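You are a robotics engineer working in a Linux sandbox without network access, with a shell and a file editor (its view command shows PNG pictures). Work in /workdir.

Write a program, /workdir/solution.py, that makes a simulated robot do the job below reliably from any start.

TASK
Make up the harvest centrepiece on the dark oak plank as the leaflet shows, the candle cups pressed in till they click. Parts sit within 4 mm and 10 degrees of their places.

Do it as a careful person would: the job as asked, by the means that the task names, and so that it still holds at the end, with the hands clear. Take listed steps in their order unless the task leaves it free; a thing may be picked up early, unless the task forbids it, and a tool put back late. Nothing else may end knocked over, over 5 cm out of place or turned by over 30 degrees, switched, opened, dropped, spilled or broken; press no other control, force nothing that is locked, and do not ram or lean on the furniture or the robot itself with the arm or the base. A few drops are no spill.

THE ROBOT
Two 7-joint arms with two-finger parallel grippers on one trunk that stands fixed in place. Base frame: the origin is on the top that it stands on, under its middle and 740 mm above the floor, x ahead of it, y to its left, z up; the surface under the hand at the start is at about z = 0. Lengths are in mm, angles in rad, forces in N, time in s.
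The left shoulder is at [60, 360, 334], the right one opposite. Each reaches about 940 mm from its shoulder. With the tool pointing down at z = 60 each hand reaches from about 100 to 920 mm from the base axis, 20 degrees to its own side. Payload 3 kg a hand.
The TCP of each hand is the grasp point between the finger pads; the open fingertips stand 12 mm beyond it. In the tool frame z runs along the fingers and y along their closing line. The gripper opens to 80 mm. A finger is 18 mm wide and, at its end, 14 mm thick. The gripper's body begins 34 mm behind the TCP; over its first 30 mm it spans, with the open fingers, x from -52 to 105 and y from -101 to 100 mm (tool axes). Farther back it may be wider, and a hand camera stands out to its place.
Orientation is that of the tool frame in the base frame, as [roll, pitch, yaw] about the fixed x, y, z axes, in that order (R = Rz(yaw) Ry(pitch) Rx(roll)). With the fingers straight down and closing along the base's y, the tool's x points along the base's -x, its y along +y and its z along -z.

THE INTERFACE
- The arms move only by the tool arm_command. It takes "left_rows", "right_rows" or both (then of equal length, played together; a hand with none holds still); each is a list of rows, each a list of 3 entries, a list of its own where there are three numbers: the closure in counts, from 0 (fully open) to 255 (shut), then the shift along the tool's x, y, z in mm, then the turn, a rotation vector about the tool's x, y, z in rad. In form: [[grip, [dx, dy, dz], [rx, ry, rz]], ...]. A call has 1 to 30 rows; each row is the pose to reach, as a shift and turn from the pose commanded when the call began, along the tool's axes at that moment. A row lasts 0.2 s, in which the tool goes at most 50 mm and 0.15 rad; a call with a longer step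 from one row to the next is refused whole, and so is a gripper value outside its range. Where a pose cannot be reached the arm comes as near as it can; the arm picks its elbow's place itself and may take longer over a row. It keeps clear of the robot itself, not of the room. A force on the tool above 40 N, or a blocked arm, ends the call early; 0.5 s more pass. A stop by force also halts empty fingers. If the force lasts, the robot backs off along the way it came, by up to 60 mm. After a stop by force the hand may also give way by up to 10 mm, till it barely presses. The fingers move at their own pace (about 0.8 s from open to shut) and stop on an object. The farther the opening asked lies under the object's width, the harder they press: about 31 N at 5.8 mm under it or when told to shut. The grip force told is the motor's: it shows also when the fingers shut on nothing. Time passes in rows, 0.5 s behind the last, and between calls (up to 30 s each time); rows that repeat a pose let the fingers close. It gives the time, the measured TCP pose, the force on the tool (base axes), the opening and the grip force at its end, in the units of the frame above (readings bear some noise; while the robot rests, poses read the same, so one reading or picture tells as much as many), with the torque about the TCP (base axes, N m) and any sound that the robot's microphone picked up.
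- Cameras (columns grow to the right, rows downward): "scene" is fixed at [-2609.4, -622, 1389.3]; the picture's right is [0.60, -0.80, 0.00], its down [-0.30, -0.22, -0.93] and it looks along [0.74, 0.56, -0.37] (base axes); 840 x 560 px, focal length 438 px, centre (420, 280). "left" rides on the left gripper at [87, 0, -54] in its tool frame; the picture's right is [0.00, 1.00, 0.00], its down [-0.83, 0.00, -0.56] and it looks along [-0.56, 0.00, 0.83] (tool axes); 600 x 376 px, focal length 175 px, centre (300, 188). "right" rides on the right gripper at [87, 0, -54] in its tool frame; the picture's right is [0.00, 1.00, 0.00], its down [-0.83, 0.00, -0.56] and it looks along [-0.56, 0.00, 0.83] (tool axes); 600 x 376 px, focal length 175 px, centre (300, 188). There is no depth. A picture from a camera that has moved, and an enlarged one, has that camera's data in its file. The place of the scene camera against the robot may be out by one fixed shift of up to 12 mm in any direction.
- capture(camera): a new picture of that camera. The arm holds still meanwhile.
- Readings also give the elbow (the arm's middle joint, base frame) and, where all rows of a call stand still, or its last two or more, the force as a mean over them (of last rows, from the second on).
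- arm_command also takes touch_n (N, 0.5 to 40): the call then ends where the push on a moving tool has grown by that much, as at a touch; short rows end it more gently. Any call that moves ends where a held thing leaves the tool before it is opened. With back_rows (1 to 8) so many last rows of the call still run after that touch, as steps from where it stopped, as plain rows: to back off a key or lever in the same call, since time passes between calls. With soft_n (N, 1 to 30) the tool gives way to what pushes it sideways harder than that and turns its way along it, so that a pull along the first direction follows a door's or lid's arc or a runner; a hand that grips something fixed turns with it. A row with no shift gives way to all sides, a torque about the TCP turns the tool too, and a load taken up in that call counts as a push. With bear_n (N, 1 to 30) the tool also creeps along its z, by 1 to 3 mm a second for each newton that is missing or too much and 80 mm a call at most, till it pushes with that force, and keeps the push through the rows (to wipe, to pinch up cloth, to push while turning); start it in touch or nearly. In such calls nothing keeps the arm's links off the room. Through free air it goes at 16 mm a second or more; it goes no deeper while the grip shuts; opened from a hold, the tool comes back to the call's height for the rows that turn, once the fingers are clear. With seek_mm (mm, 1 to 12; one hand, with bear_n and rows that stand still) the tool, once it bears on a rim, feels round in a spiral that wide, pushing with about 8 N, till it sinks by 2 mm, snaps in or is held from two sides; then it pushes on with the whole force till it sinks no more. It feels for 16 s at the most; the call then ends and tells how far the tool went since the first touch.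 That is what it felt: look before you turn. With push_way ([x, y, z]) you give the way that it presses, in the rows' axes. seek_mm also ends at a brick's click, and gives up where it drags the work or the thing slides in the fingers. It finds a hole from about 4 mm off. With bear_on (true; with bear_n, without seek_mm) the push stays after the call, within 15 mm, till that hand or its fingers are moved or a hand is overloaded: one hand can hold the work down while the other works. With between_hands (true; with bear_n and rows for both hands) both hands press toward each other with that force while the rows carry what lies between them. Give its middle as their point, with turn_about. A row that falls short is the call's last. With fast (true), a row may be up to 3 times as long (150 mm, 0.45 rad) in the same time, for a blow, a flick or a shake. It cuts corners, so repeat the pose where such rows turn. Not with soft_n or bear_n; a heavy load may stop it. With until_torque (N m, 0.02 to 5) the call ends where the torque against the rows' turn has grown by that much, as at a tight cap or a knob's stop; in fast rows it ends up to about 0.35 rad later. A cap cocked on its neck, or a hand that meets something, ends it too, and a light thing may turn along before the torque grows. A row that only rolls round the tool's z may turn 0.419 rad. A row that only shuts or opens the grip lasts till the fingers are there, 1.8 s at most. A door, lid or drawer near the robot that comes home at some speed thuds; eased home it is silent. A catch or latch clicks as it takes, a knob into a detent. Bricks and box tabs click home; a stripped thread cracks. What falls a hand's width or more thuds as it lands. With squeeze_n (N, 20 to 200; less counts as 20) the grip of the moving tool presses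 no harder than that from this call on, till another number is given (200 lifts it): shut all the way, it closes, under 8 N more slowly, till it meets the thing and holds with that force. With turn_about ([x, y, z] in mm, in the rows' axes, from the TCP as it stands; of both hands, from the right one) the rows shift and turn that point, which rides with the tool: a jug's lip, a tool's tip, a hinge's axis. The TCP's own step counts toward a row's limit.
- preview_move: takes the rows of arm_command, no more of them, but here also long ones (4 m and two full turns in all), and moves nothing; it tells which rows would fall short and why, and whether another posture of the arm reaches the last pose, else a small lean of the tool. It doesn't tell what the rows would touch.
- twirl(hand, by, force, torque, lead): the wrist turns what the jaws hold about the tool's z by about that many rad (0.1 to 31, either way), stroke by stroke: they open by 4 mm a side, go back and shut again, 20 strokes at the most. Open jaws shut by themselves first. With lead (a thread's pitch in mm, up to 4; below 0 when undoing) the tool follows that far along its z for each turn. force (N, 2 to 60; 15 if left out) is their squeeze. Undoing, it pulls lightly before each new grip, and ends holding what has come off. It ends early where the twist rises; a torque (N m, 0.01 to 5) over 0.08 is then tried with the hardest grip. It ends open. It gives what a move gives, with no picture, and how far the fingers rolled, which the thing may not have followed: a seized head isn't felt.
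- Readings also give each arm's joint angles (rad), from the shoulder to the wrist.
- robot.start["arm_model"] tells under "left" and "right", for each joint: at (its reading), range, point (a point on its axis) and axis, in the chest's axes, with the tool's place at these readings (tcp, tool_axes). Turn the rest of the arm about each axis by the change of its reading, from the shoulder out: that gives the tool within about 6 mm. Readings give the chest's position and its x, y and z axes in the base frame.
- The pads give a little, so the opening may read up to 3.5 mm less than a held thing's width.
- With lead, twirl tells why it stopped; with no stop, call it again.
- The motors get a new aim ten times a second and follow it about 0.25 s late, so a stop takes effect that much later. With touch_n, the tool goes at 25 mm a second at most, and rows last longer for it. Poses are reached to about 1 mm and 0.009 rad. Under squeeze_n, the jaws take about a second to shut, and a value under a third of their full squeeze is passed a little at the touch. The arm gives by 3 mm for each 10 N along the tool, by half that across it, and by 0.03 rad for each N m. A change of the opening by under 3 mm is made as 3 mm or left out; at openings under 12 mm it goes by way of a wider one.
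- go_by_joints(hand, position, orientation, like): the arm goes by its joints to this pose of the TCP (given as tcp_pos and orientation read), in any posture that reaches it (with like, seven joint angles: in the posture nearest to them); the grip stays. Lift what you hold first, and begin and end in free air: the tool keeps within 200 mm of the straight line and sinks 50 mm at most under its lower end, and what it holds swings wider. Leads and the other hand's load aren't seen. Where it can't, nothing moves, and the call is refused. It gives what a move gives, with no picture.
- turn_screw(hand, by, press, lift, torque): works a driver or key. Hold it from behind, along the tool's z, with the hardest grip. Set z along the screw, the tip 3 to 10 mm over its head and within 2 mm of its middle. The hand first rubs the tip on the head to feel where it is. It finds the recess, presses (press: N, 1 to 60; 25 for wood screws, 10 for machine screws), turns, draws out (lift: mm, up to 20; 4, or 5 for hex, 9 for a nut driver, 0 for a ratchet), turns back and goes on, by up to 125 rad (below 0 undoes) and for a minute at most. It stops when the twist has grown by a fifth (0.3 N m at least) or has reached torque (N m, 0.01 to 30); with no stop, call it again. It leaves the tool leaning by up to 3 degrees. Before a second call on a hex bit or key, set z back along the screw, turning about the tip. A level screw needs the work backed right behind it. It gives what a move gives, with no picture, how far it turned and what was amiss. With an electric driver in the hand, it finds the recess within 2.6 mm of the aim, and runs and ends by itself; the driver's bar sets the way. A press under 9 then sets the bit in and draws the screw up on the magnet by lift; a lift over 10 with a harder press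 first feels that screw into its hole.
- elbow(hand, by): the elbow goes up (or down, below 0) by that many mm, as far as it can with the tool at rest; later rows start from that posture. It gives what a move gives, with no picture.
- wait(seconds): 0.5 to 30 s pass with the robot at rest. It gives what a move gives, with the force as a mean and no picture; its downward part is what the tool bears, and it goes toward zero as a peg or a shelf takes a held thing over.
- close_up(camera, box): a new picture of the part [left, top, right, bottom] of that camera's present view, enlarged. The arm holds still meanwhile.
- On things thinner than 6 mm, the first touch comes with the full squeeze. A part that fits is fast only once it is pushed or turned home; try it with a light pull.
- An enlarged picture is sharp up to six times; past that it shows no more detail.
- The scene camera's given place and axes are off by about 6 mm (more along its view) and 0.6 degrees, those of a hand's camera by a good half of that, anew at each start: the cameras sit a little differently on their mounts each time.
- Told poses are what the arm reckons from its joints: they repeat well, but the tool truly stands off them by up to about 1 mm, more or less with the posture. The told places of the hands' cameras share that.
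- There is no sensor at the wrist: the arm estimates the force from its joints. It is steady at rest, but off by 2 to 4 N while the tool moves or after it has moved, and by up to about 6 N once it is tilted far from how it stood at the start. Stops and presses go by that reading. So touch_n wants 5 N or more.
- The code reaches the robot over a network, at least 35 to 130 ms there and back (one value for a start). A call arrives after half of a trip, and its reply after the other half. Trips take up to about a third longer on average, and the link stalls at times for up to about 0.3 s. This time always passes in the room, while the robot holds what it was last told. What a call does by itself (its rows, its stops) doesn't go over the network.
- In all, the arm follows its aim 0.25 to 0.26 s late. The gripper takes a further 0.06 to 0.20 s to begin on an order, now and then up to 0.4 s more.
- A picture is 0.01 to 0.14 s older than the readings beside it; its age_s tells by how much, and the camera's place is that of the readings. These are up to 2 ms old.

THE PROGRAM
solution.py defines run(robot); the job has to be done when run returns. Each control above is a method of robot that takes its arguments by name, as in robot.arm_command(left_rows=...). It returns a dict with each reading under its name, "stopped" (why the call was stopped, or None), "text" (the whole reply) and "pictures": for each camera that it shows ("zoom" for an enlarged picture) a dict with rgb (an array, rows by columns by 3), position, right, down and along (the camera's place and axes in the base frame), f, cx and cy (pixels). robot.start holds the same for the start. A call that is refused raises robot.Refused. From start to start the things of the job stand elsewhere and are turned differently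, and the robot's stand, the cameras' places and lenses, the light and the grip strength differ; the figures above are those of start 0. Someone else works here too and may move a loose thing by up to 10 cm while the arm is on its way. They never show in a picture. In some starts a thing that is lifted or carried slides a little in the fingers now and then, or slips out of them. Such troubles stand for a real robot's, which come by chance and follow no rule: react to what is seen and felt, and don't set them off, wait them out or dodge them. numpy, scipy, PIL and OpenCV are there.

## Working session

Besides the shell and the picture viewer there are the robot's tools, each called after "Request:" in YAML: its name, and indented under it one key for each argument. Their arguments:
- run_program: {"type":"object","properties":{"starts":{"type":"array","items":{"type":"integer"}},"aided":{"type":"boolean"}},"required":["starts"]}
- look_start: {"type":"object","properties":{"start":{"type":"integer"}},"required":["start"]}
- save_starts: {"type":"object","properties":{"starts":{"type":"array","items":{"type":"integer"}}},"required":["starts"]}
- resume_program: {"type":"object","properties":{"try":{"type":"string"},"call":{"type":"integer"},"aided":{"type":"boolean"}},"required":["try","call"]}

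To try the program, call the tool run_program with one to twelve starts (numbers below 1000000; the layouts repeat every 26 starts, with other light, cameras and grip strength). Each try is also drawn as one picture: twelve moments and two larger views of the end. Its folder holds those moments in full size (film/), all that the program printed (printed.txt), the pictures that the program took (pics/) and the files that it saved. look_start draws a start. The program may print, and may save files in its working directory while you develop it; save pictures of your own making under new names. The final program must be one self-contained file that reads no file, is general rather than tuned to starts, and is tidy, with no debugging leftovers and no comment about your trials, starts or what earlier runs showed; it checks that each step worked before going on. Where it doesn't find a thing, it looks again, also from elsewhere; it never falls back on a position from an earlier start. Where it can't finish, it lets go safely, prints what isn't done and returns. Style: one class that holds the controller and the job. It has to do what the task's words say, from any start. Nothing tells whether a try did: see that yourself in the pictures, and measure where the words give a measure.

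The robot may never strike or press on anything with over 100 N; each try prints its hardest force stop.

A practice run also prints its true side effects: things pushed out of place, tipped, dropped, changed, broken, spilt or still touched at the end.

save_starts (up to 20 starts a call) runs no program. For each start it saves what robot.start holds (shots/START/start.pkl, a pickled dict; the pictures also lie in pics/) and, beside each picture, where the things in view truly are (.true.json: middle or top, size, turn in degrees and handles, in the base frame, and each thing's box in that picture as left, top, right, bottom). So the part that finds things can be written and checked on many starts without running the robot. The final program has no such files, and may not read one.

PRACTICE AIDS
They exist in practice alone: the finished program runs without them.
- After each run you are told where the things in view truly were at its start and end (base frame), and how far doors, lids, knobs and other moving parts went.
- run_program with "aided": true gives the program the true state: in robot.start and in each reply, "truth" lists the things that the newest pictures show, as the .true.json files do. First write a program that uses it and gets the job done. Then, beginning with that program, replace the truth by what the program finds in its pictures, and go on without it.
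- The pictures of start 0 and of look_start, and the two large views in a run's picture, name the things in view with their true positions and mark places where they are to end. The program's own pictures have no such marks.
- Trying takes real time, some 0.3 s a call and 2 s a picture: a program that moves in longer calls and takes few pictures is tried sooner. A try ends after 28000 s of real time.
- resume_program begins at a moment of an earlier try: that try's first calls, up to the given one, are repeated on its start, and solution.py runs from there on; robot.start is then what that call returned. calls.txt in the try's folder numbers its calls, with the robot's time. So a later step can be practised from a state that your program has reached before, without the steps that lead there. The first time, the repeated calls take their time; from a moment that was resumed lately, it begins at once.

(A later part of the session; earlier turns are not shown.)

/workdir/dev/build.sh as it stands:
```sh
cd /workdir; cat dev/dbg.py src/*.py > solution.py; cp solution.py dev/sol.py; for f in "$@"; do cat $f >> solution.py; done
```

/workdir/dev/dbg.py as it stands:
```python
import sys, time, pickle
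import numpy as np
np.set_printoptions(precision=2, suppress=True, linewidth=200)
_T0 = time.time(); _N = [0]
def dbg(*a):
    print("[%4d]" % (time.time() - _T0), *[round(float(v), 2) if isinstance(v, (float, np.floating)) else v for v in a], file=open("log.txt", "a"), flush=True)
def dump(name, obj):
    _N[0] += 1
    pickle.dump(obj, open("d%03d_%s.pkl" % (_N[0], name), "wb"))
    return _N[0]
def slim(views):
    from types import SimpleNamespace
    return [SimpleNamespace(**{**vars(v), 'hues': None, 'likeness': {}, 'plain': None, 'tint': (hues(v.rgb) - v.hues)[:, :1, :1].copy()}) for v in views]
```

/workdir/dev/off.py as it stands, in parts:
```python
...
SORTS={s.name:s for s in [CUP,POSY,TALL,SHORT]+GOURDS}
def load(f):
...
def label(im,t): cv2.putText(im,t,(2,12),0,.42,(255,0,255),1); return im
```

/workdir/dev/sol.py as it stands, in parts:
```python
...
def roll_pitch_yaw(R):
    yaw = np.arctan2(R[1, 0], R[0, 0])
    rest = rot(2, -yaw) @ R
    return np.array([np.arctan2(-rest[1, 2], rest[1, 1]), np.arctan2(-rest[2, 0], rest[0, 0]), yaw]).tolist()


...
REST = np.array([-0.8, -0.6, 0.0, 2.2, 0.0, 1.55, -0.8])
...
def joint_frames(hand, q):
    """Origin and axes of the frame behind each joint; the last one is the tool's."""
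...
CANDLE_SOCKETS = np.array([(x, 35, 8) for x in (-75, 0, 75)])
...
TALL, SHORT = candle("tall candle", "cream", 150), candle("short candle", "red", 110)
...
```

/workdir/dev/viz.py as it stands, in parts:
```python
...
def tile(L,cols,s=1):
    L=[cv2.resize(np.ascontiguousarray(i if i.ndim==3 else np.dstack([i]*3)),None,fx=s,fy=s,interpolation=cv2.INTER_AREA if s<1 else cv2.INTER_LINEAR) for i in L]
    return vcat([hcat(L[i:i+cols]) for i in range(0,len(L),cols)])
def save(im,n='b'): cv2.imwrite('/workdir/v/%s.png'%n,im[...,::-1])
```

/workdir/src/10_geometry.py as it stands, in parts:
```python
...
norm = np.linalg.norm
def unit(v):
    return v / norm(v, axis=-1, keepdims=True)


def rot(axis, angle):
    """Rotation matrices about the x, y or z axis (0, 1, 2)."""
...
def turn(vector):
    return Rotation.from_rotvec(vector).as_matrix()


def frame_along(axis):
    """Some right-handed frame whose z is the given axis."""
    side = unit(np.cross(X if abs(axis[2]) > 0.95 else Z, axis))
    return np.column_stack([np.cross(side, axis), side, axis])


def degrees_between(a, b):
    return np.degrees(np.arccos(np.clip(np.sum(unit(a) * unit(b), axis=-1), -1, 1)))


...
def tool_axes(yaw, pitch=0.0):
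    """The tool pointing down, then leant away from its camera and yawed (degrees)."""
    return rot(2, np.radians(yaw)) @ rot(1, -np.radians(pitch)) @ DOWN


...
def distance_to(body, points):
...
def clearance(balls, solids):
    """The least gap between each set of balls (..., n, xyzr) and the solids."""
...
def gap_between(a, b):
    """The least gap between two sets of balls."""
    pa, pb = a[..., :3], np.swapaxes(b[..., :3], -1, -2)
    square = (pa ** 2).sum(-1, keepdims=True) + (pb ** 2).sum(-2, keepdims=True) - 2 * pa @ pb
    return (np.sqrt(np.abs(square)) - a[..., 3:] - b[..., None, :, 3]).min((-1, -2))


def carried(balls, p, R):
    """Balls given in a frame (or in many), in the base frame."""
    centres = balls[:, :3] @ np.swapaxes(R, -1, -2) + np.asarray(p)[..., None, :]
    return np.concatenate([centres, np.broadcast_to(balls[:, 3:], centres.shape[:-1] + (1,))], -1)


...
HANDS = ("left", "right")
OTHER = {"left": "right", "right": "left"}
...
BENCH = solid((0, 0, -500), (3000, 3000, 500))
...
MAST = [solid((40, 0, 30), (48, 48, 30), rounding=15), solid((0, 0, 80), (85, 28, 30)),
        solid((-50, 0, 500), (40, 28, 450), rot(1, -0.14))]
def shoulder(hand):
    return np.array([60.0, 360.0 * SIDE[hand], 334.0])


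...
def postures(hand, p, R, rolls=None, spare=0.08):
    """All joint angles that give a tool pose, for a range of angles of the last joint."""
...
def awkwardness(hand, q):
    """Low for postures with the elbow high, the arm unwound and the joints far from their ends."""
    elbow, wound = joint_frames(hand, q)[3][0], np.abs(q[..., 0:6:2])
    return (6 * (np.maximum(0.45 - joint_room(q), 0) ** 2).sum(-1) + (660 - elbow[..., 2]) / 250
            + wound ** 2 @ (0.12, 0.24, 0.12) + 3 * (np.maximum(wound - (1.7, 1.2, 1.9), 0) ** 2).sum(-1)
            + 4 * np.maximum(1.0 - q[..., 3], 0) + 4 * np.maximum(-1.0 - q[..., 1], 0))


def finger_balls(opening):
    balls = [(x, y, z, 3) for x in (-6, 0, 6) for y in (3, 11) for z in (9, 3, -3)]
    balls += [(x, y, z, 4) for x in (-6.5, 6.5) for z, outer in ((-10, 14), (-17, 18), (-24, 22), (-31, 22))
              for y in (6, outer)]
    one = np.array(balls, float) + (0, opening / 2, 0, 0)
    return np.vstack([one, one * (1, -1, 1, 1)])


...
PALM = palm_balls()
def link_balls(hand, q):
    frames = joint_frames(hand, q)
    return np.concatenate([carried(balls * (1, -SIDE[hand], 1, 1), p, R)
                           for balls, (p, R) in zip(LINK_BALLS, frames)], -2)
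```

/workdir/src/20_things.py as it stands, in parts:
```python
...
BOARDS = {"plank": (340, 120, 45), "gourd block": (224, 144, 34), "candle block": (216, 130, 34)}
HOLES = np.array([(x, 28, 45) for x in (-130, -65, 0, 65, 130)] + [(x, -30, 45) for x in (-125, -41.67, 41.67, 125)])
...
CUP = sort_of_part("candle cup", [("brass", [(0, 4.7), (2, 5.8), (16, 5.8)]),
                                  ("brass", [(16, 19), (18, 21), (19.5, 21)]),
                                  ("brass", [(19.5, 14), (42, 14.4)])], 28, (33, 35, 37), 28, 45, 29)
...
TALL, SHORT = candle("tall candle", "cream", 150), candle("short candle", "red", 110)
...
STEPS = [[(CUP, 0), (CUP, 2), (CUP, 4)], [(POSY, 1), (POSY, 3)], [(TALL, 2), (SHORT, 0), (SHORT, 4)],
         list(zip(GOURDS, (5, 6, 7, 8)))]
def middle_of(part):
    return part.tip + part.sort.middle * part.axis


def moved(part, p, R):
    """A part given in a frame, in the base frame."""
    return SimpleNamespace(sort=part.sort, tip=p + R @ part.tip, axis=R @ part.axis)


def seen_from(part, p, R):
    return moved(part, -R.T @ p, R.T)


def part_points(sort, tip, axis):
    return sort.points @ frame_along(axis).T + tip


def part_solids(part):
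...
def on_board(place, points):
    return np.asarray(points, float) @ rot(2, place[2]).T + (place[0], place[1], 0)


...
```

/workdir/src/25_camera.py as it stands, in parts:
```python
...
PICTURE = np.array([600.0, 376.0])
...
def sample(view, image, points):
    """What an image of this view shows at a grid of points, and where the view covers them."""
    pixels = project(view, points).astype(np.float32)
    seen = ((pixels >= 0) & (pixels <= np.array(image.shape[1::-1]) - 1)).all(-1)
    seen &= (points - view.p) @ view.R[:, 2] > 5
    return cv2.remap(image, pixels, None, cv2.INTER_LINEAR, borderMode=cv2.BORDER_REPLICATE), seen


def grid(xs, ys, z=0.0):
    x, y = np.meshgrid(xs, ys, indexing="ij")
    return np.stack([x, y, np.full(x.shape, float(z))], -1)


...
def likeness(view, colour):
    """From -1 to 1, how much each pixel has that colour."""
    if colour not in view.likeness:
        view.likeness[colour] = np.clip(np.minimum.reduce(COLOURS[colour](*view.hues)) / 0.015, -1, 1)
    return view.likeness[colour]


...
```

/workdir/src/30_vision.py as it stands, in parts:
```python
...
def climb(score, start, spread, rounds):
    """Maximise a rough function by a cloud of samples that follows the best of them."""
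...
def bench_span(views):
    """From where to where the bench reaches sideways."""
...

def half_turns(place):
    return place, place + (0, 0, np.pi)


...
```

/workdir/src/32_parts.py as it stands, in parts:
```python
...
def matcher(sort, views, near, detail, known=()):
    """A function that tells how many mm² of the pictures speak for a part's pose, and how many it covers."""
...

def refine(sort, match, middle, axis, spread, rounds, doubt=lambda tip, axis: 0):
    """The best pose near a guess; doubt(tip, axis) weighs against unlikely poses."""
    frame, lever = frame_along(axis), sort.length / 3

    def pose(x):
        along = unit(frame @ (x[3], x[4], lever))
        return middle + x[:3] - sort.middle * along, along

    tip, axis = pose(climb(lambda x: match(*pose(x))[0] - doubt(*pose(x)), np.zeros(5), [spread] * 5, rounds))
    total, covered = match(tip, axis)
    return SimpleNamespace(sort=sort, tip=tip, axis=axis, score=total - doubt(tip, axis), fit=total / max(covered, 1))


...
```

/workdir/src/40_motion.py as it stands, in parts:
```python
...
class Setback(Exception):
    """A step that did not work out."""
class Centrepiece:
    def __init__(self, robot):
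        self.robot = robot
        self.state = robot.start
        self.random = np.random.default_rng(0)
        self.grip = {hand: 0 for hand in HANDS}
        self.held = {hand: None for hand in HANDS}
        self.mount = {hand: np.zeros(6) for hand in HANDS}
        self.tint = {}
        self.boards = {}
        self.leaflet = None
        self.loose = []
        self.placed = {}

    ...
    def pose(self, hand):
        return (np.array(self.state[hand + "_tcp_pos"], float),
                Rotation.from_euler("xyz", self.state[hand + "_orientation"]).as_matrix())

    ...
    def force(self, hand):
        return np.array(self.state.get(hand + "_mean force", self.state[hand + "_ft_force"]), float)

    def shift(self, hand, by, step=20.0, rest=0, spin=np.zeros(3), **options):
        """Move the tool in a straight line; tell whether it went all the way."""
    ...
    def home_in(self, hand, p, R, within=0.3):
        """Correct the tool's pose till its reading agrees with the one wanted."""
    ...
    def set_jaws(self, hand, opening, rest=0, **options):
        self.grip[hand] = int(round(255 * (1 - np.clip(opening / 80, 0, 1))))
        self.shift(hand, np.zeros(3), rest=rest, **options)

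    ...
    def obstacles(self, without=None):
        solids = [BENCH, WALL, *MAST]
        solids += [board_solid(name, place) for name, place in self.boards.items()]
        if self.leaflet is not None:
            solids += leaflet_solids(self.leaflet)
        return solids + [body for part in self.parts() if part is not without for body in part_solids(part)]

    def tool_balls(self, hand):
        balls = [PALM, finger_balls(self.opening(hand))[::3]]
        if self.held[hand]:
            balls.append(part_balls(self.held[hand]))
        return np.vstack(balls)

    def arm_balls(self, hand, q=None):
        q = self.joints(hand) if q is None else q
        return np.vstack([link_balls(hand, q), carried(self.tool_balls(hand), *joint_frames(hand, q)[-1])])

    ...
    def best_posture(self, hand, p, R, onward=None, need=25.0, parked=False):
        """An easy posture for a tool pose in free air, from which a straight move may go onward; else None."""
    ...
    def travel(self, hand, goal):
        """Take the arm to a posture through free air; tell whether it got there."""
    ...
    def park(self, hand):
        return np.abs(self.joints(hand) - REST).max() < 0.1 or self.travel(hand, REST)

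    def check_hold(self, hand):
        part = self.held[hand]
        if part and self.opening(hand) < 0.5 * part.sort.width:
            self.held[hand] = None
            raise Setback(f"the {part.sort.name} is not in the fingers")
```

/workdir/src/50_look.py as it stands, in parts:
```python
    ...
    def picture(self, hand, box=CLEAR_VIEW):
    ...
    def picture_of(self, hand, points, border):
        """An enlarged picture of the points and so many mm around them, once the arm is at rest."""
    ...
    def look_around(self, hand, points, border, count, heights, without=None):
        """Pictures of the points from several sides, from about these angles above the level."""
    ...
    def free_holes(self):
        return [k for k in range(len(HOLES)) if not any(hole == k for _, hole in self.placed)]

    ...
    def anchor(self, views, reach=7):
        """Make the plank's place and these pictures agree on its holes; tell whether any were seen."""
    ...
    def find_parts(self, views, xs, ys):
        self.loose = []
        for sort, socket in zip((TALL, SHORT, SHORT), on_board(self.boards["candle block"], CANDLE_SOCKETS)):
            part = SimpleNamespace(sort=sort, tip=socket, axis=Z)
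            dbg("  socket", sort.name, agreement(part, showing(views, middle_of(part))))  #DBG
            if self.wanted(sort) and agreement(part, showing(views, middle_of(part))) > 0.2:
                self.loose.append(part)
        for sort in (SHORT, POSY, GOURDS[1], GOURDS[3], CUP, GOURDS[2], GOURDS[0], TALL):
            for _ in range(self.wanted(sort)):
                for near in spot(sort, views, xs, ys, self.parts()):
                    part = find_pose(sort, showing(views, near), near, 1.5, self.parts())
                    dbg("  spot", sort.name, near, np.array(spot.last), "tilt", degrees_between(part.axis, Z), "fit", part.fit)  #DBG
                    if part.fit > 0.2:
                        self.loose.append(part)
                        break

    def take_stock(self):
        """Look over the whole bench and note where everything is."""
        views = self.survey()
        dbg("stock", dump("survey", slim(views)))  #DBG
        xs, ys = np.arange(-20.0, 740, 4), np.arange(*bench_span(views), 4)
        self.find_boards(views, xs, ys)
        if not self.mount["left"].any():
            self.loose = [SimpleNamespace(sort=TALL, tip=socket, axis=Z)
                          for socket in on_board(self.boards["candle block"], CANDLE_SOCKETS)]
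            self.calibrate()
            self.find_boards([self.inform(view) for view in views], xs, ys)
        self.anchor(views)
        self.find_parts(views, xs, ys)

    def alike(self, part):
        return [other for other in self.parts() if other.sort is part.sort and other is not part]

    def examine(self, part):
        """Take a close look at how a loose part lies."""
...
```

```bash
cd /workdir; cat > src/35_grasp.py <<'E'
# ---------------------------------------------------------------- ways to hold a part

def upright(sort, tip):
    return SimpleNamespace(sort=sort, tip=np.asarray(tip, float), axis=Z)


def holds(sort):
    """Poses of a part in the tool's frame, with the fingers closing across its axis; each has a cost."""
    found = []
    for height, back, pitch in itertools.product(sort.grips, (0, 3, 6, 8.5), range(-120, 121, 8)):
        R = tool_axes(0, pitch)
        hold = seen_from(upright(sort, (0, 0, 0)), height * Z - back * R[:, 2], R)
        solids = part_solids(hold)
        if (clearance(PALM, solids) > 4 and clearance(finger_balls(sort.width + 4), solids[:-1]) > 1
                and height - back * R[2, 2] < sort.length - 2):
            hold.cost = (back / 8) ** 2
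            found.append(hold)
    return found


def way_out(R):
    """The steepest direction in which open fingers leave what lies between them."""
    return unit(Z - R[..., 2:, 1] * R[..., :, 1])


def tool_poses(hold, part, opening, solids, letting_go):
    """The free tool poses (cost, p, R) at which a part at that pose lies in the fingers as the hold says."""
    R = frame_along(part.axis) @ rot(2, np.radians(np.arange(0, 360, 12))) @ frame_along(hold.axis).T
    R = R[(R[:, 2, 2] < -0.2) & (np.abs(R[:, 2, 1]) < 0.75)]
    p = part.tip - R @ hold.tip
    balls = np.vstack([PALM + (0, 0, 0, 4), finger_balls(opening)])
    if len(R):
        aloft = clearance(carried(balls, p, R), [BENCH]) > 1.5
        p, R = p[aloft], R[aloft]
    if not len(R):
        return []
    shifts = [k * way_out(R) for k in (0, 15, 35, 60)] + [-k * R[:, :, 2] for k in (20, 45) if letting_go]
    gap = np.min([clearance(carried(balls, p + shift, R), solids[1:]) for shift in shifts], 0)
    cost = 0.6 * (degrees_between(R[:, :, 2], -Z) / 45) ** 2 + 2 * R[:, 2, 1] ** 2 + 9 / (np.clip(gap, 0, 30) + 1)
    return [(cost[k], p[k], R[k]) for k in np.flatnonzero(gap > 1.5)]


def resting_poses(sort, spot):
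    """Poses in which a part lies steady on the bench with its tip down."""
    tilts = np.radians(np.arange(35, 91))
    lowest = (np.outer(np.cos(tilts), sort.points[:, 2]) - np.outer(np.sin(tilts), sort.points[:, 0])).argmin(1)
    rest = min([*tilts[sort.points[lowest, 2] > 10], np.pi / 2])
    poses = []
    for tilt, around in itertools.product((rest, rest + 0.25 * (sort.family == "gourd")), (0.8, 2.4, -2.4, -0.8)):
        axis = rot(2, around) @ rot(1, tilt) @ Z
        tip = spot - sort.middle * axis
        poses.append(SimpleNamespace(sort=sort, axis=axis, tip=tip - Z * part_points(sort, tip, axis)[:, 2].min()))
    return poses


E
cat > src/60_job.py <<'E'
    # ------------------------------------------------------------ planning

    def seat(self, sort, hole):
        return upright(sort, (*on_board(self.boards["plank"], HOLES[hole])[:2], sort.seat))

    def free_spot(self, near, without=None):
        """A roomy place on the bench within easy reach."""
        points = grid(np.arange(200, 640, 15), np.arange(self.span[0] + 130, self.span[1] - 130, 15), 25).reshape(-1, 3)
        room = np.min([distance_to(body, points) for body in self.obstacles(without)[1:]]
                      + [norm(points[:, :2] - shoulder(hand)[:2], axis=1) - 170 for hand in HANDS], 0)
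        return points[(np.minimum(room, 130) - 0.08 * norm(points - near, axis=1)).argmax()] * (1, 1, 0)

    @staticmethod
    def endings(hold, goals, solids):
        """Tool poses that bring a held part to one of the goal poses, the best first."""
        return sorted(((cost + 2 * (1 - goal.axis[2]), p, R) for goal in goals
                       for cost, p, R in tool_poses(hold, goal, hold.sort.width + 12, solids, True)),
                      key=lambda option: option[0])

    def posture_over(self, hand, endings, rise, parked=False):
        """The best posture from which the tool can come down to one of the endings; else None."""
        best = None
        for cost, p, R in endings[:30]:
            if best and cost + 0.5 > best.cost:
                break
            posture = self.best_posture(hand, p + rise * Z, R, -rise * Z, 6, parked)
            if posture and (not best or posture.cost + cost < best.cost):
                best = posture
                best.cost += cost
        return best

    def plan_grasp(self, part, goals):
        """The best way to take a part so that it can be let go at one of the goal poses; else None."""
        solids, options = self.obstacles(part), []
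        for hold in holds(part.sort):
            grasps = [(cost + 6 / play + hold.cost, p, R, part.sort.width + play) for play in (18, 7)
                      for cost, p, R in tool_poses(hold, part, part.sort.width + play, solids, False)]
            hold.endings, hold.postures = self.endings(hold, goals, solids) if grasps else [], {}
            options += [(cost + hold.endings[0][0], hold, *rest) for cost, *rest in grasps if hold.endings]
        options.sort(key=lambda option: option[0])
        best, tried = None, []
        for cost, hold, p, R, opening in options:
            if len(tried) > 150 or best and (cost + 1.2 > best.cost or len(tried) > 40):
                break
            if any(np.abs(R - other).max() < 0.1 for other in tried):
                continue
            tried.append(R)
            for hand in HANDS:
                above = self.best_posture(hand, p + 110 * way_out(R), R, -110 * way_out(R), 8, True)
                if above and hand not in hold.postures:
                    hold.postures[hand] = self.posture_over(hand, hold.endings, 90, True)
                if above and hold.postures[hand]:
                    total = cost - hold.endings[0][0] + above.cost + hold.postures[hand].cost
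                    if not best or total < best.cost:
                        best = SimpleNamespace(hand=hand, q=above.q, p=p, R=R, opening=opening, hold=hold, cost=total)
        dbg("plan", len(options), len(tried), best and (best.hand, "cost %.1f lean %.0f alpha %.0f open %.0f back %.1f" % (best.cost, degrees_between(best.R[:, 2], -Z), np.degrees(np.arctan2(best.hold.axis[0], -best.hold.axis[2])), best.opening, 8 * best.hold.cost ** .5)))  #DBG
        return best

    # ------------------------------------------------------------ handling

    def go(self, posture):
        if not self.travel(posture.hand, posture.q):
            raise Setback(f"the {posture.hand} arm finds no way")

    def in_hand(self, hand):
        return moved(self.held[hand], *self.pose(hand))

    def check_boards(self, view):
        for name, place in self.boards.items():
            dbg("  bare", name, bare_share(view, name, place)) if bare_share(view, name, place) > 0.03 else 0  #DBG
            if bare_share(view, name, place) > 0.2:
                raise Setback(f"the {name} is not where it was")

    def pick_up(self, part, grasp):
        hand, sort, up = grasp.hand, part.sort, way_out(grasp.R)
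        self.park(OTHER[hand])
        self.set_jaws(hand, 80, squeeze_n=20 if sort.family in ("gourd", "posy") else 30)
        self.go(grasp)
        if not self.shift(hand, grasp.p + 60 * up - self.pose(hand)[0], step=12):
            raise Setback("something is in the hand's way")
        self.check_boards(self.picture(hand, (0, 0, *PICTURE)))
        view = self.picture_of(hand, middle_of(part), 60)
        aside, fit = offset_in(view, part)
        dbg("  check", view.n, aside, fit)  #DBG
        if aside > 5 or fit < 0.1:
            raise Setback(f"the {sort.name} is not where it was")
        self.set_jaws(hand, grasp.opening)
        if not (self.home_in(hand, grasp.p + 50 * up, grasp.R, 0.6)
                and self.shift(hand, grasp.p - self.pose(hand)[0], step=2.5, touch_n=7)):
            self.shift(hand, 60 * up)
            raise Setback("something is in the fingers' way")
        self.home_in(hand, grasp.p, grasp.R, 0.8)
        self.set_jaws(hand, 0, rest=3)
        dbg("  shut", self.opening(hand), self.state[hand + "_grip_force"], self.pose(hand)[0] - grasp.p, self.force(hand))  #DBG
        if not 0.72 * sort.width < self.opening(hand) < sort.width + 4:
            self.set_jaws(hand, grasp.opening + 6)
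            self.shift(hand, 80 * up, step=12)
            raise Setback(f"the fingers missed the {sort.name}")
        self.loose = [other for other in self.loose if other is not part]
        self.held[hand] = moved(grasp.hold, np.zeros(3), np.eye(3))
        self.shift(hand, 30 * Z, step=5)
        self.shift(hand, 60 * Z, step=12)
        self.check_hold(hand)

    def let_go(self, hand):
        """Open the fingers and draw them clear; gives the part as it was left."""
        part = self.in_hand(hand)
        self.set_jaws(hand, part.sort.width + 12, rest=2)
        self.held[hand] = None
        self.shift(hand, -45 * self.pose(hand)[1][:, 2], step=8)
        self.shift(hand, 50 * Z)
        return part

    def lay_down(self, hand):
        """Lay the held part on a free place of the bench, from where it can be taken anew."""
        hold = self.held[hand]
        goals = resting_poses(hold.sort, self.free_spot(self.pose(hand)[0]))
        self.park(OTHER[hand])
        posture = self.posture_over(hand, self.endings(hold, goals, self.obstacles()), 70)
        if not posture:
            raise Setback(f"there is no place to lay the {hold.sort.name} down")
        self.go(posture)
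        self.shift(hand, -58 * Z, step=5, touch_n=7)
        self.shift(hand, -13 * Z, step=0.6, touch_n=5)
        self.check_hold(hand)
        dbg("laid", self.in_hand(hand).tip, degrees_between(self.in_hand(hand).axis, Z), self.force(hand))  #DBG
        self.loose.append(self.let_go(hand))

    def measure_hold(self, hand, hole):
        """With the other hand's camera, see how the part sits in the fingers, and where its hole is."""
        watcher, part = OTHER[hand], self.in_hand(hand)
        sort = part.sort
        holes = on_board(self.boards["plank"], HOLES)
        mark = min(self.free_holes(), key=lambda k: norm(holes[k] - holes[hole]))
        points = np.vstack([part.tip + np.outer((0, 8, 16, min(sort.middle, 50)), part.axis), holes[mark] + 3 * Z])
        views = self.look_around(watcher, points, 35, 2, (42, 30, 54) if sort.family == "candle" else (24, 35))
        self.check_hold(hand)
        if not views:
            raise Setback(f"no camera gets a look at the held {sort.name}")
        if len(views) < 2 or sort.family == "candle":
            views.append(self.picture_of(hand, points, 30))
        if not self.anchor(views):
            raise Setback("the plank is not where it was")
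        p, R = self.pose(hand)

        def doubt(tip, axis):
            nearest = tip + axis * (axis @ (p - tip))
            return (5 * max(abs((nearest - p) @ R[:, 1]) - 2, 0) + 0.3 * norm(tip - part.tip)
                    + 0.3 * degrees_between(axis, part.axis))

        rough, fine = (matcher(sort, views, middle_of(part), detail, self.alike(part)) for detail in (0.9, 0.25))
        found = max((refine(sort, rough, middle_of(part), turn(R[:, 1] * swing) @ part.axis, spread, 10, doubt)
                     for swing, spread in ((0, 2), (0, 6), (0.4, 4), (-0.4, 4))), key=lambda pose: pose.score)
        found = refine(sort, fine, middle_of(found), found.axis, 0.8, 14, doubt)
        self.held[hand] = seen_from(found, p, R)
        dbg("measured", sort.name, R.T @ (found.tip - part.tip), degrees_between(found.axis, part.axis), "fit", found.fit, "open", self.opening(hand), dump("hold", (slim(views), found)))  #DBG
        return norm(found.tip - part.tip), degrees_between(found.axis, Z)

    def pose_over(self, hand, hole, height):
        """The nearest tool pose that has the held part upright, its tip so high over the hole's mouth."""
        part, R = self.in_hand(hand), self.pose(hand)[1]
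        R = Rotation.align_vectors([Z], [part.axis])[0].as_matrix() @ R
        tip = (*self.seat(part.sort, hole).tip[:2], part.sort.mouth + height)
        return tip - R @ self.held[hand].tip, R

    def bring_over(self, hand, hole):
        hold = self.held[hand]
        sort = hold.sort
        self.park(OTHER[hand])
        endings = self.endings(hold, [self.seat(sort, hole)], self.obstacles())
        posture = self.posture_over(hand, endings, sort.mouth - sort.seat + 70)
        if not posture:
            return False
        dbg("over", posture.cost, posture.q)  #DBG
        self.go(posture)
        self.check_boards(self.picture(hand, (0, 0, *PICTURE)))
        if not self.shift(hand, -48 * Z, step=4, touch_n=7):
            self.shift(hand, 20 * Z)
        self.check_hold(hand)
        return True

    def push_home(self, hand, hole, aside):
        """Lower the part into its hole and press it home; tell whether it went in."""
        sort = self.held[hand].sort
        p, R = self.pose_over(hand, hole, 4)
        self.home_in(hand, p + aside, R)
        idle = self.force(hand)[2]
        dbg("  aligned", self.pose(hand)[0] - p - aside, self.force(hand))  #DBG
        self.shift(hand, -Z * (4 + sort.mouth - sort.seat), step=0.8, touch_n=5)
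        clicked = "snap" in str(self.state.get("heard"))
        for _ in range(30):
            self.check_hold(hand)
            level, push = self.in_hand(hand).tip[2], self.force(hand)[2] - idle
            dbg("  push", level - sort.seat, self.force(hand), self.pose(hand)[0][:2] - p[:2], clicked)  #DBG
            entered = level < sort.mouth - 5
            limit = 32 if sort is CUP else 3 if level < sort.seat + 1.5 else 14
            if clicked or push > (limit if entered else 6) or level < sort.seat - 6:
                break
            self.shift(hand, -Z * (2 if sort is CUP else 1.2), step=0.7, rest=2)
            clicked = "snap" in str(self.state.get("heard"))
        if entered:
            self.shift(hand, Z * 0.3 * max(push - 2, 0))
        else:
            self.shift(hand, Z * (22 + 0.3 * push), step=5)
        return entered

    def mount_part(self, hand, hole):
        """Put the held part into its hole and let go; tell whether this hold allowed it."""
        sort = self.held[hand].sort
        if not self.bring_over(hand, hole):
            return False
        misses = 0
        for _ in range(7):
            slide, lean = self.measure_hold(hand, hole)
            if lean > 12:
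                self.shift(hand, 45 * Z)
                if not self.bring_over(hand, hole):
                    return False
                continue
            self.home_in(hand, *self.pose_over(hand, hole, 20), 1.5)
            if slide > 10:
                continue
            if self.push_home(hand, hole, rot(2, 2.1 * misses) @ X * 1.2 * (misses > 1)):
                self.let_go(hand)
                self.placed[sort.name, hole] = self.seat(sort, hole)
                return True
            misses += 1
        self.shift(hand, 45 * Z)
        return False

    # ------------------------------------------------------------ the job

    def sits_right(self, hand, sort, hole):
        """Look whether a mounted part stands at its place; if it doesn't, it counts as loose again."""
        part = self.placed[sort.name, hole]
        points = part.tip + np.outer(np.linspace(sort.mouth - sort.seat + 5, min(sort.length, 110), 4), Z)
        views = self.look_around(hand, points, 45, 2, (35, 50), part)
        self.anchor(views)
        part = self.placed[sort.name, hole]
        found = refine(sort, matcher(sort, views, middle_of(part), 0.35, self.alike(part)), middle_of(part), Z, 2, 14)
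        dbg("verify", sort.name, middle_of(found) - middle_of(part), degrees_between(found.axis, Z), "fit", found.fit, dump("verify", (slim(views), found)))  #DBG
        return True

    def fit_in(self, sort, hole):
        """Get one part to its place, whatever happens on the way; tell whether it is there."""
        lost = False
        for _ in range(9):
            try:
                hand = next((hand for hand in HANDS if self.held[hand]), None)
                if lost or not (hand or any(part.sort is sort for part in self.loose)):
                    self.take_stock()
                    lost = False
                hand = hand or self.fetch(sort, hole)
                if not self.mount_part(hand, hole):
                    self.lay_down(hand)
                elif self.sits_right(hand, sort, hole):
                    return True
            except (Setback, self.robot.Refused) as trouble:
                print(f"Trying again: {trouble}.")
                dbg("SETBACK", trouble)  #DBG
                lost = True
        return False

    def fetch(self, sort, hole):
        """Pick up a part of that sort; gives the hand that has it."""
        seat = self.seat(sort, hole)
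        parts = [part for part in self.loose if part.sort is sort]
        if not parts:
            raise Setback(f"no {sort.name} is to be seen")
        part = min(parts, key=lambda part: norm(part.tip - seat.tip))
        self.examine(part)
        grasp = self.plan_grasp(part, [seat])
        if not grasp or grasp.cost > 11:
            other = self.plan_grasp(part, resting_poses(sort, self.free_spot(part.tip, part)))
            grasp = other if other and (not grasp or other.cost + 3 < grasp.cost) else grasp
        if not grasp:
            raise Setback(f"the fingers cannot get at the {sort.name}")
        self.pick_up(part, grasp)
        return grasp.hand

    def make_up(self):
        for hand in HANDS:
            self.shift(hand, Z * max(400 - self.pose(hand)[0][2], 0), step=40)
        for step in STEPS:
            for sort, hole in step:
                dbg("=====", sort.name, hole, "t", self.state["time"], "cpu", time.process_time())  #DBG
                if not self.fit_in(sort, hole):
                    print(f"Not done: the {sort.name}.")
                    return
        for hand in HANDS:
            self.park(hand)
        dbg("END", self.state["time"], "cpu", time.process_time(), self.boards["plank"])  #DBG


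def run(robot):
    Centrepiece(robot).make_up()
E
python3 - <<'E'
s=open('/workdir/src/30_vision.py').read()
s=s.replace('def half_turns','''def bare_share(view, name, place):
    """The share of a board's rim at which a picture shows the bare bench instead."""
    length, width, height = BOARDS[name]
    points = grid(np.linspace(-1, 1, 21) * (length / 2 - 8), np.linspace(-1, 1, 21) * (width / 2 - 8), height)
    bare, seen = sample(view, likeness(view, "bench"), on_board(place, points))
    seen[1:-1, 1:-1] = False
    return (bare[seen] > 0).sum() / max(seen.sum(), 60)


def half_turns''')
open('/workdir/src/30_vision.py','w').write(s)
s=open('/workdir/src/32_parts.py').read()
s=s.replace('def refine(','''def offset_in(view, part):
    """How far to the side of its noted pose one picture shows a part, and how well it fits there."""
    match = matcher(part.sort, [view], middle_of(part), 0.7)
    across = frame_along(unit(middle_of(part) - view.p))[:, :2]
    aside = climb(lambda x: match(part.tip + across @ x, part.axis)[0] - 3 * norm(x), (0, 0), (6, 6), 8)
    total, covered = match(part.tip + across @ aside, part.axis)
    return norm(aside), total / max(covered, 1)


def refine(''')
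open('/workdir/src/32_parts.py','w').write(s)
s=open('/workdir/src/50_look.py').read()
s=s.replace("        xs, ys = np.arange(-20.0, 740, 4), np.arange(*bench_span(views), 4)\n","        self.span = bench_span(views)\n        xs, ys = np.arange(-20.0, 740, 4), np.arange(*self.span, 4)\n")
s=s.replace('''[SimpleNamespace(sort=TALL, tip=socket, axis=Z)
                          for socket''','[upright(TALL, socket) for socket').replace('SimpleNamespace(sort=sort, tip=socket, axis=Z)','upright(sort, socket)')
open('/workdir/src/50_look.py','w').write(s)
s=open('/workdir/src/40_motion.py').read()
s=s.replace("        self.leaflet = None\n","        self.leaflet = None\n        self.span = None\n")
open('/workdir/src/40_motion.py','w').write(s)
E
python3 -c "import scipy; print(scipy.__version__)"
```

```text
1.16.1
```

```bash
cd /workdir; sh dev/build.sh; cd dev; cp fits.pkl fits_all.pkl; cat > t_plan.py <<'E'
from off import *
import sol
from multiprocessing import Pool
sol.dbg=lambda *a:None
FITS=pickle.load(open('fits_all.pkl','rb'))
def mock():
    st={}
    for h in HANDS:
        p,R=joint_frames(h,REST)[-1]; st.update({h+'_tcp_pos':p,h+'_orientation':roll_pitch_yaw(R),h+'_joint angles':REST,h+'_opening':80.})
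    return Centrepiece(SimpleNamespace(start=st))
def desc(b): return 'NONE' if not b else '%s%.0f/l%.0f/a%.0f'%(b.hand[0].upper(),b.cost,degrees_between(b.R[:,2],-Z),np.degrees(np.arctan2(b.hold.axis[0],-b.hold.axis[2])))
def one(f):
    d=load(f); c=mock(); c.boards=d['B']; c.leaflet=d['leaflet']; c.span=bench_span(d['S'])
    c.loose=[SimpleNamespace(sort=SORTS[p.sort.name],tip=p.tip,axis=p.axis) for p,g,_ in FITS if g==f]+[upright(s,t) for s,t in zip((TALL,SHORT,SHORT),on_board(c.boards['candle block'],CANDLE_SOCKETS))]
    o=f[5:7]; t0=time.time()
    for s,h in sum(STEPS,[]):
        seat=c.seat(s,h); part=min([p for p in c.loose if p.sort is s],key=lambda p:norm(p.tip-seat.tip))
        g=c.plan_grasp(part,[seat]); o+=' %s%.0f:%s'%(s.name[:3],degrees_between(part.axis,Z),desc(g))
        if not g or g.cost>11: o+='>'+desc(c.plan_grasp(part,resting_poses(s,c.free_spot(part.tip,part))))
        c.loose=[p for p in c.loose if p is not part]; c.placed[s.name,h]=seat
    return o+' %.0fs'%(time.time()-t0)
if __name__=='__main__':
    print([(s.name,len(holds(s)),degrees_between(resting_poses(s,np.zeros(3))[0].axis,Z)) for s in SORTS.values()])
    for r in Pool(2).map(one,sorted(glob.glob('data_*.pkl'))): print(r)
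E
python3 t_plan.py
```

```text
[('candle cup', 270, np.float64(48.0)), ('heather posy', 140, np.float64(86.0)), ('tall candle', 203, np.float64(90.0)), ('short candle', 213, np.float64(90.0)), ('white gourd', 124, np.float64(56.0)), ('orange gourd', 124, np.float64(54.99999999999999)), ('green gourd', 124, np.float64(59.00000000000001)), ('striped gourd', 124, np.float64(57.00000000000001))]
12 can4:R8/l10/a-8 can1:R4/l9/a-8 can0:L8/l8/a8 hea82:NONE>R7/l12/a80 hea82:L6/l34/a48 tal0:NONE>L6/l56/a-56 sho0:R7/l16/a16 sho0:L5/l8/a8 whi1:NONE>R4/l39/a-40 ora1:R9/l17/a-16 gre58:L4/l18/a-40 str1:R3/l7/a-8 50s
24 can1:L3/l7/a8 can1:R3/l7/a-8 can1:NONE>NONE hea82:NONE>R6/l22/a104 hea87:NONE>R11/l12/a-88 tal0:L2/l0/a0 sho0:R4/l8/a-8 sho0:L2/l8/a8 whi1:L9/l23/a24 ora1:R5/l15/a-16 gre142:NONE>R5/l31/a112 str0:L4/l8/a-8 53s
29 can1:L3/l1/a0 can0:R3/l8/a8 can1:R4/l16/a-16 hea82:L9/l28/a56 hea86:R14/l30/a56>R7/l12/a88 tal0:L3/l8/a8 sho0:L2/l0/a0 sho0:L3/l8/a8 whi138:NONE>NONE ora1:R6/l32/a32 gre93:NONE>NONE str143:NONE>NONE 41s
33 can49:L3/l26/a-24 can3:NONE>R6/l25/a-24 can1:L4/l23/a-24 hea82:R5/l34/a48 hea96:L8/l39/a64 tal0:R4/l8/a8 sho0:R2/l8/a-8 sho0:R4/l8/a8 whi1:R4/l25/a24 ora2:NONE>R11/l41/a-40 gre57:R14/l10/a-56>R6/l26/a-72 str144:NONE>R5/l34/a112 56s
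36 can2:NONE>NONE can1:L3/l7/a8 can1:R6/l7/a8 hea82:R7/l34/a48 hea84:NONE>R5/l12/a96 tal0:R3/l8/a8 sho0:L4/l16/a16 sho0:R2/l0/a0 whi136:NONE>R4/l34/a-104 ora1:L8/l31/a32 gre140:NONE>R5/l20/a120 str1:R3/l9/a-8 42s
39 can48:R6/l20/a-56 can1:L3/l7/a8 can3:L4/l14/a16 hea83:R5/l35/a48 hea84:R7/l28/a56 tal0:L7/l0/a0 sho0:R3/l8/a-8 sho0:R6/l8/a8 whi2:R5/l18/a-16 ora0:R5/l16/a-16 gre146:NONE>NONE str1:R5/l7/a-8 50s
44 can1:NONE>NONE can1:L3/l8/a8 can2:L3/l8/a-8 hea82:NONE>R5/l14/a96 hea83:NONE>L8/l12/a-80 tal0:L2/l8/a8 sho0:L4/l8/a8 sho0:L3/l8/a8 whi0:R6/l16/a-16 ora55:NONE>NONE gre84:L6/l28/a56 str4:R3/l8/a-8 55s
46 can1:NONE>L7/l31/a32 can1:L6/l23/a24 can106:L5/l50/a-56 hea83:R8/l35/a48 hea82:L19/l18/a64>L8/l18/a-64 tal0:L9/l16/a16 sho0:R4/l32/a-32 sho0:L3/l8/a8 whi1:R4/l15/a-16 ora57:L6/l17/a40 gre94:NONE>NONE str4:L4/l12/a-8 50s
48 can1:R6/l16/a-16 can1:L3/l15/a16 can1:L7/l15/a16 hea83:NONE>R18/l5/a88 hea81:NONE>R5/l15/a96 tal0:L5/l8/a8 sho0:R2/l0/a0 sho0:R5/l8/a8 whi6:R6/l18/a-16 ora1:R4/l17/a-16 gre129:NONE>NONE str2:R6/l2/a0 51s
49 can2:L4/l17/a16 can49:R5/l12/a-40 can0:L3/l0/a0 hea56:R8/l20/a48 hea82:R6/l34/a48 tal0:L3/l8/a8 sho0:L4/l8/a-8 sho0:L2/l8/a8 whi138:NONE>R8/l54/a-88 ora144:NONE>R4/l40/a-104 gre64:R4/l19/a-48 str2:R4/l16/a-16 51s
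```

```bash
cd /workdir/dev; cat > t_why.py <<'E'
from t_plan import *
def setup(n,upto):
    f='data_%d.pkl'%n; d=load(f); c=mock(); c.boards=d['B']; c.leaflet=d['leaflet']; c.span=bench_span(d['S'])
    c.loose=[SimpleNamespace(sort=SORTS[p.sort.name],tip=p.tip,axis=p.axis) for p,g,_ in FITS if g==f]+[upright(s,t) for s,t in zip((TALL,SHORT,SHORT),on_board(c.boards['candle block'],CANDLE_SOCKETS))]
    for k,(s,h) in enumerate(sum(STEPS,[])):
        seat=c.seat(s,h); part=min([p for p in c.loose if p.sort is s],key=lambda p:norm(p.tip-seat.tip))
        if k==upto: return c,part,seat,d
        c.loose=[p for p in c.loose if p is not part]; c.placed[s.name,h]=seat
if __name__=='__main__':
  import collections
  for n,k in ((12,5),(12,3),(12,8),(24,2),(24,3),(33,1),(33,9),(36,0),(44,0),(44,3),(48,3)):
    c,part,seat,d=setup(n,k); sol.dbg=lambda *a:print('   ',*a)
    cnt=collections.Counter(); bp=c.best_posture
    def spy(hand,p,R,onward=None,need=25,parked=False):
        r=bp(hand,p,R,onward,need,parked); why='ok'
        if not r:
            q=postures(hand,p,R); why='noIK'
            if len(q):
                q=q[np.argsort(awkwardness(hand,q))[:45]]; S=c.obstacles(); other=c.arm_balls(OTHER[hand],REST)
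                links=link_balls(hand,q); tool=carried(c.tool_balls(hand),*joint_frames(hand,q)[-1]); mv=np.concatenate([links[:,6:],tool],1)
                G=np.array([clearance(tool,S),clearance(links[:,6:],S),clearance(mv,MAST)-5,gap_between(mv,other)-15,gap_between(mv[:,13:],links[:,:9])-5,gap_between(tool,links[:,15:19])+15])
                b=G.min(0).argmax(); why=['tool','links','mast','other','self','wrist'][G[:,b].argmin()] if G[:,b].min()<need else 'onward'
        cnt[hand[0],'pick' if need==8 else 'place',why]+=1; return r
    c.best_posture=spy
    print(n,part.sort.name,part.tip,seat.tip,c.boards['plank'],c.leaflet); c.plan_grasp(part,[seat]); print('   ',dict(cnt))
E
python3 t_why.py; python3 -c "
from off import *
L=[]
for n in (12,24,33,36,44,48):
    d=load('data_%d.pkl'%n); g=grid(np.arange(720,-20,-1.8),np.arange(780,-780,-1.8),20)
    V=[sample(v,v.rgb,g) for v in d['S']]; w=np.array([np.where(s,-norm(g-v.p,axis=-1),-1e9) for v,(_,s) in zip(d['S'],V)]).argmax(0)
    L.append(label(np.take_along_axis(np.array([a for a,_ in V]),w[None,...,None],0)[0].copy(),str(n)))
save(tile(L,2))"
```

```text
12 tall candle [325.69 501.6    8.  ] [180.53 192.96  51.  ] [182.   165.     0.05] [488.37 179.63   0.09]
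    plan 6636 151 None
    {('l', 'pick', 'ok'): 107, ('l', 'place', 'noIK'): 126, ('r', 'pick', 'noIK'): 151, ('l', 'pick', 'onward'): 26, ('l', 'pick', 'self'): 3, ('l', 'pick', 'noIK'): 15, ('l', 'place', 'onward'): 24}
12 heather posy [180.99  88.98   5.76] [115.62 189.56  15.  ] [182.   165.     0.05] [488.37 179.63   0.09]
    plan 0 0 None
    {}
12 white gourd [ 331.63 -393.14   -0.27] [ 58.74 128.5   23.  ] [182.   165.     0.05] [488.37 179.63   0.09]
    plan 100 30 None
    {('l', 'pick', 'noIK'): 11, ('r', 'pick', 'noIK'): 8, ('r', 'pick', 'self'): 8, ('l', 'pick', 'ok'): 8, ('l', 'place', 'noIK'): 1, ('l', 'pick', 'onward'): 3, ('r', 'pick', 'mast'): 3, ('r', 'pick', 'ok'): 5, ('r', 'place', 'mast'): 1, ('l', 'pick', 'other'): 8, ('r', 'pick', 'onward'): 6}
24 candle cup [228.43 426.01   1.04] [360.  -4.  29.] [332.   126.    -1.57] [542.23  16.7   -0.07]
    plan 5058 151 None
    {('l', 'pick', 'noIK'): 132, ('r', 'pick', 'other'): 97, ('l', 'pick', 'self'): 11, ('r', 'pick', 'noIK'): 54, ('l', 'pick', 'onward'): 8}
24 heather posy [445.85 -63.53   5.71] [360. 191.  15.] [332.   126.    -1.57] [542.23  16.7   -0.07]
    plan 0 0 None
    {}
33 candle cup [160.61 246.51   1.28] [288. -50.  29.] [260.   -50.    -1.57] [501.06 -15.65  -0.03]
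    plan 5056 151 None
    {('l', 'pick', 'noIK'): 151, ('r', 'pick', 'other'): 151}
33 orange gourd [ 146.7  -494.8    -0.54] [230.    -8.33  23.  ] [260.   -50.    -1.57] [501.06 -15.65  -0.03]
    plan 1406 151 None
    {('l', 'pick', 'noIK'): 132, ('r', 'pick', 'noIK'): 151, ('l', 'pick', 'other'): 19}
36 candle cup [84.9  73.37  0.61] [ 115.97 -144.85   29.  ] [ 248.   -129.      0.33] [491.1   -5.96   0.21]
    plan 0 0 None
    {}
44 candle cup [217.65 358.85   1.91] [339.86 261.64  29.  ] [321.  130.   -1.5] [546.23 100.7   -0.07]
    plan 4700 151 None
    {('l', 'pick', 'noIK'): 151, ('r', 'pick', 'other'): 145, ('r', 'pick', 'noIK'): 6}
44 heather posy [ 468.63 -138.63    5.44] [344.4  196.79  15.  ] [321.  130.   -1.5] [546.23 100.7   -0.07]
    plan 0 0 None
    {}
48 heather posy [ 160.02 -179.4     5.57] [301.54  61.13  15.  ] [246.   105.     2.88] [490.01   3.32   0.02]
    plan 18 6 None
    {('l', 'pick', 'other'): 6, ('r', 'pick', 'noIK'): 6}
```

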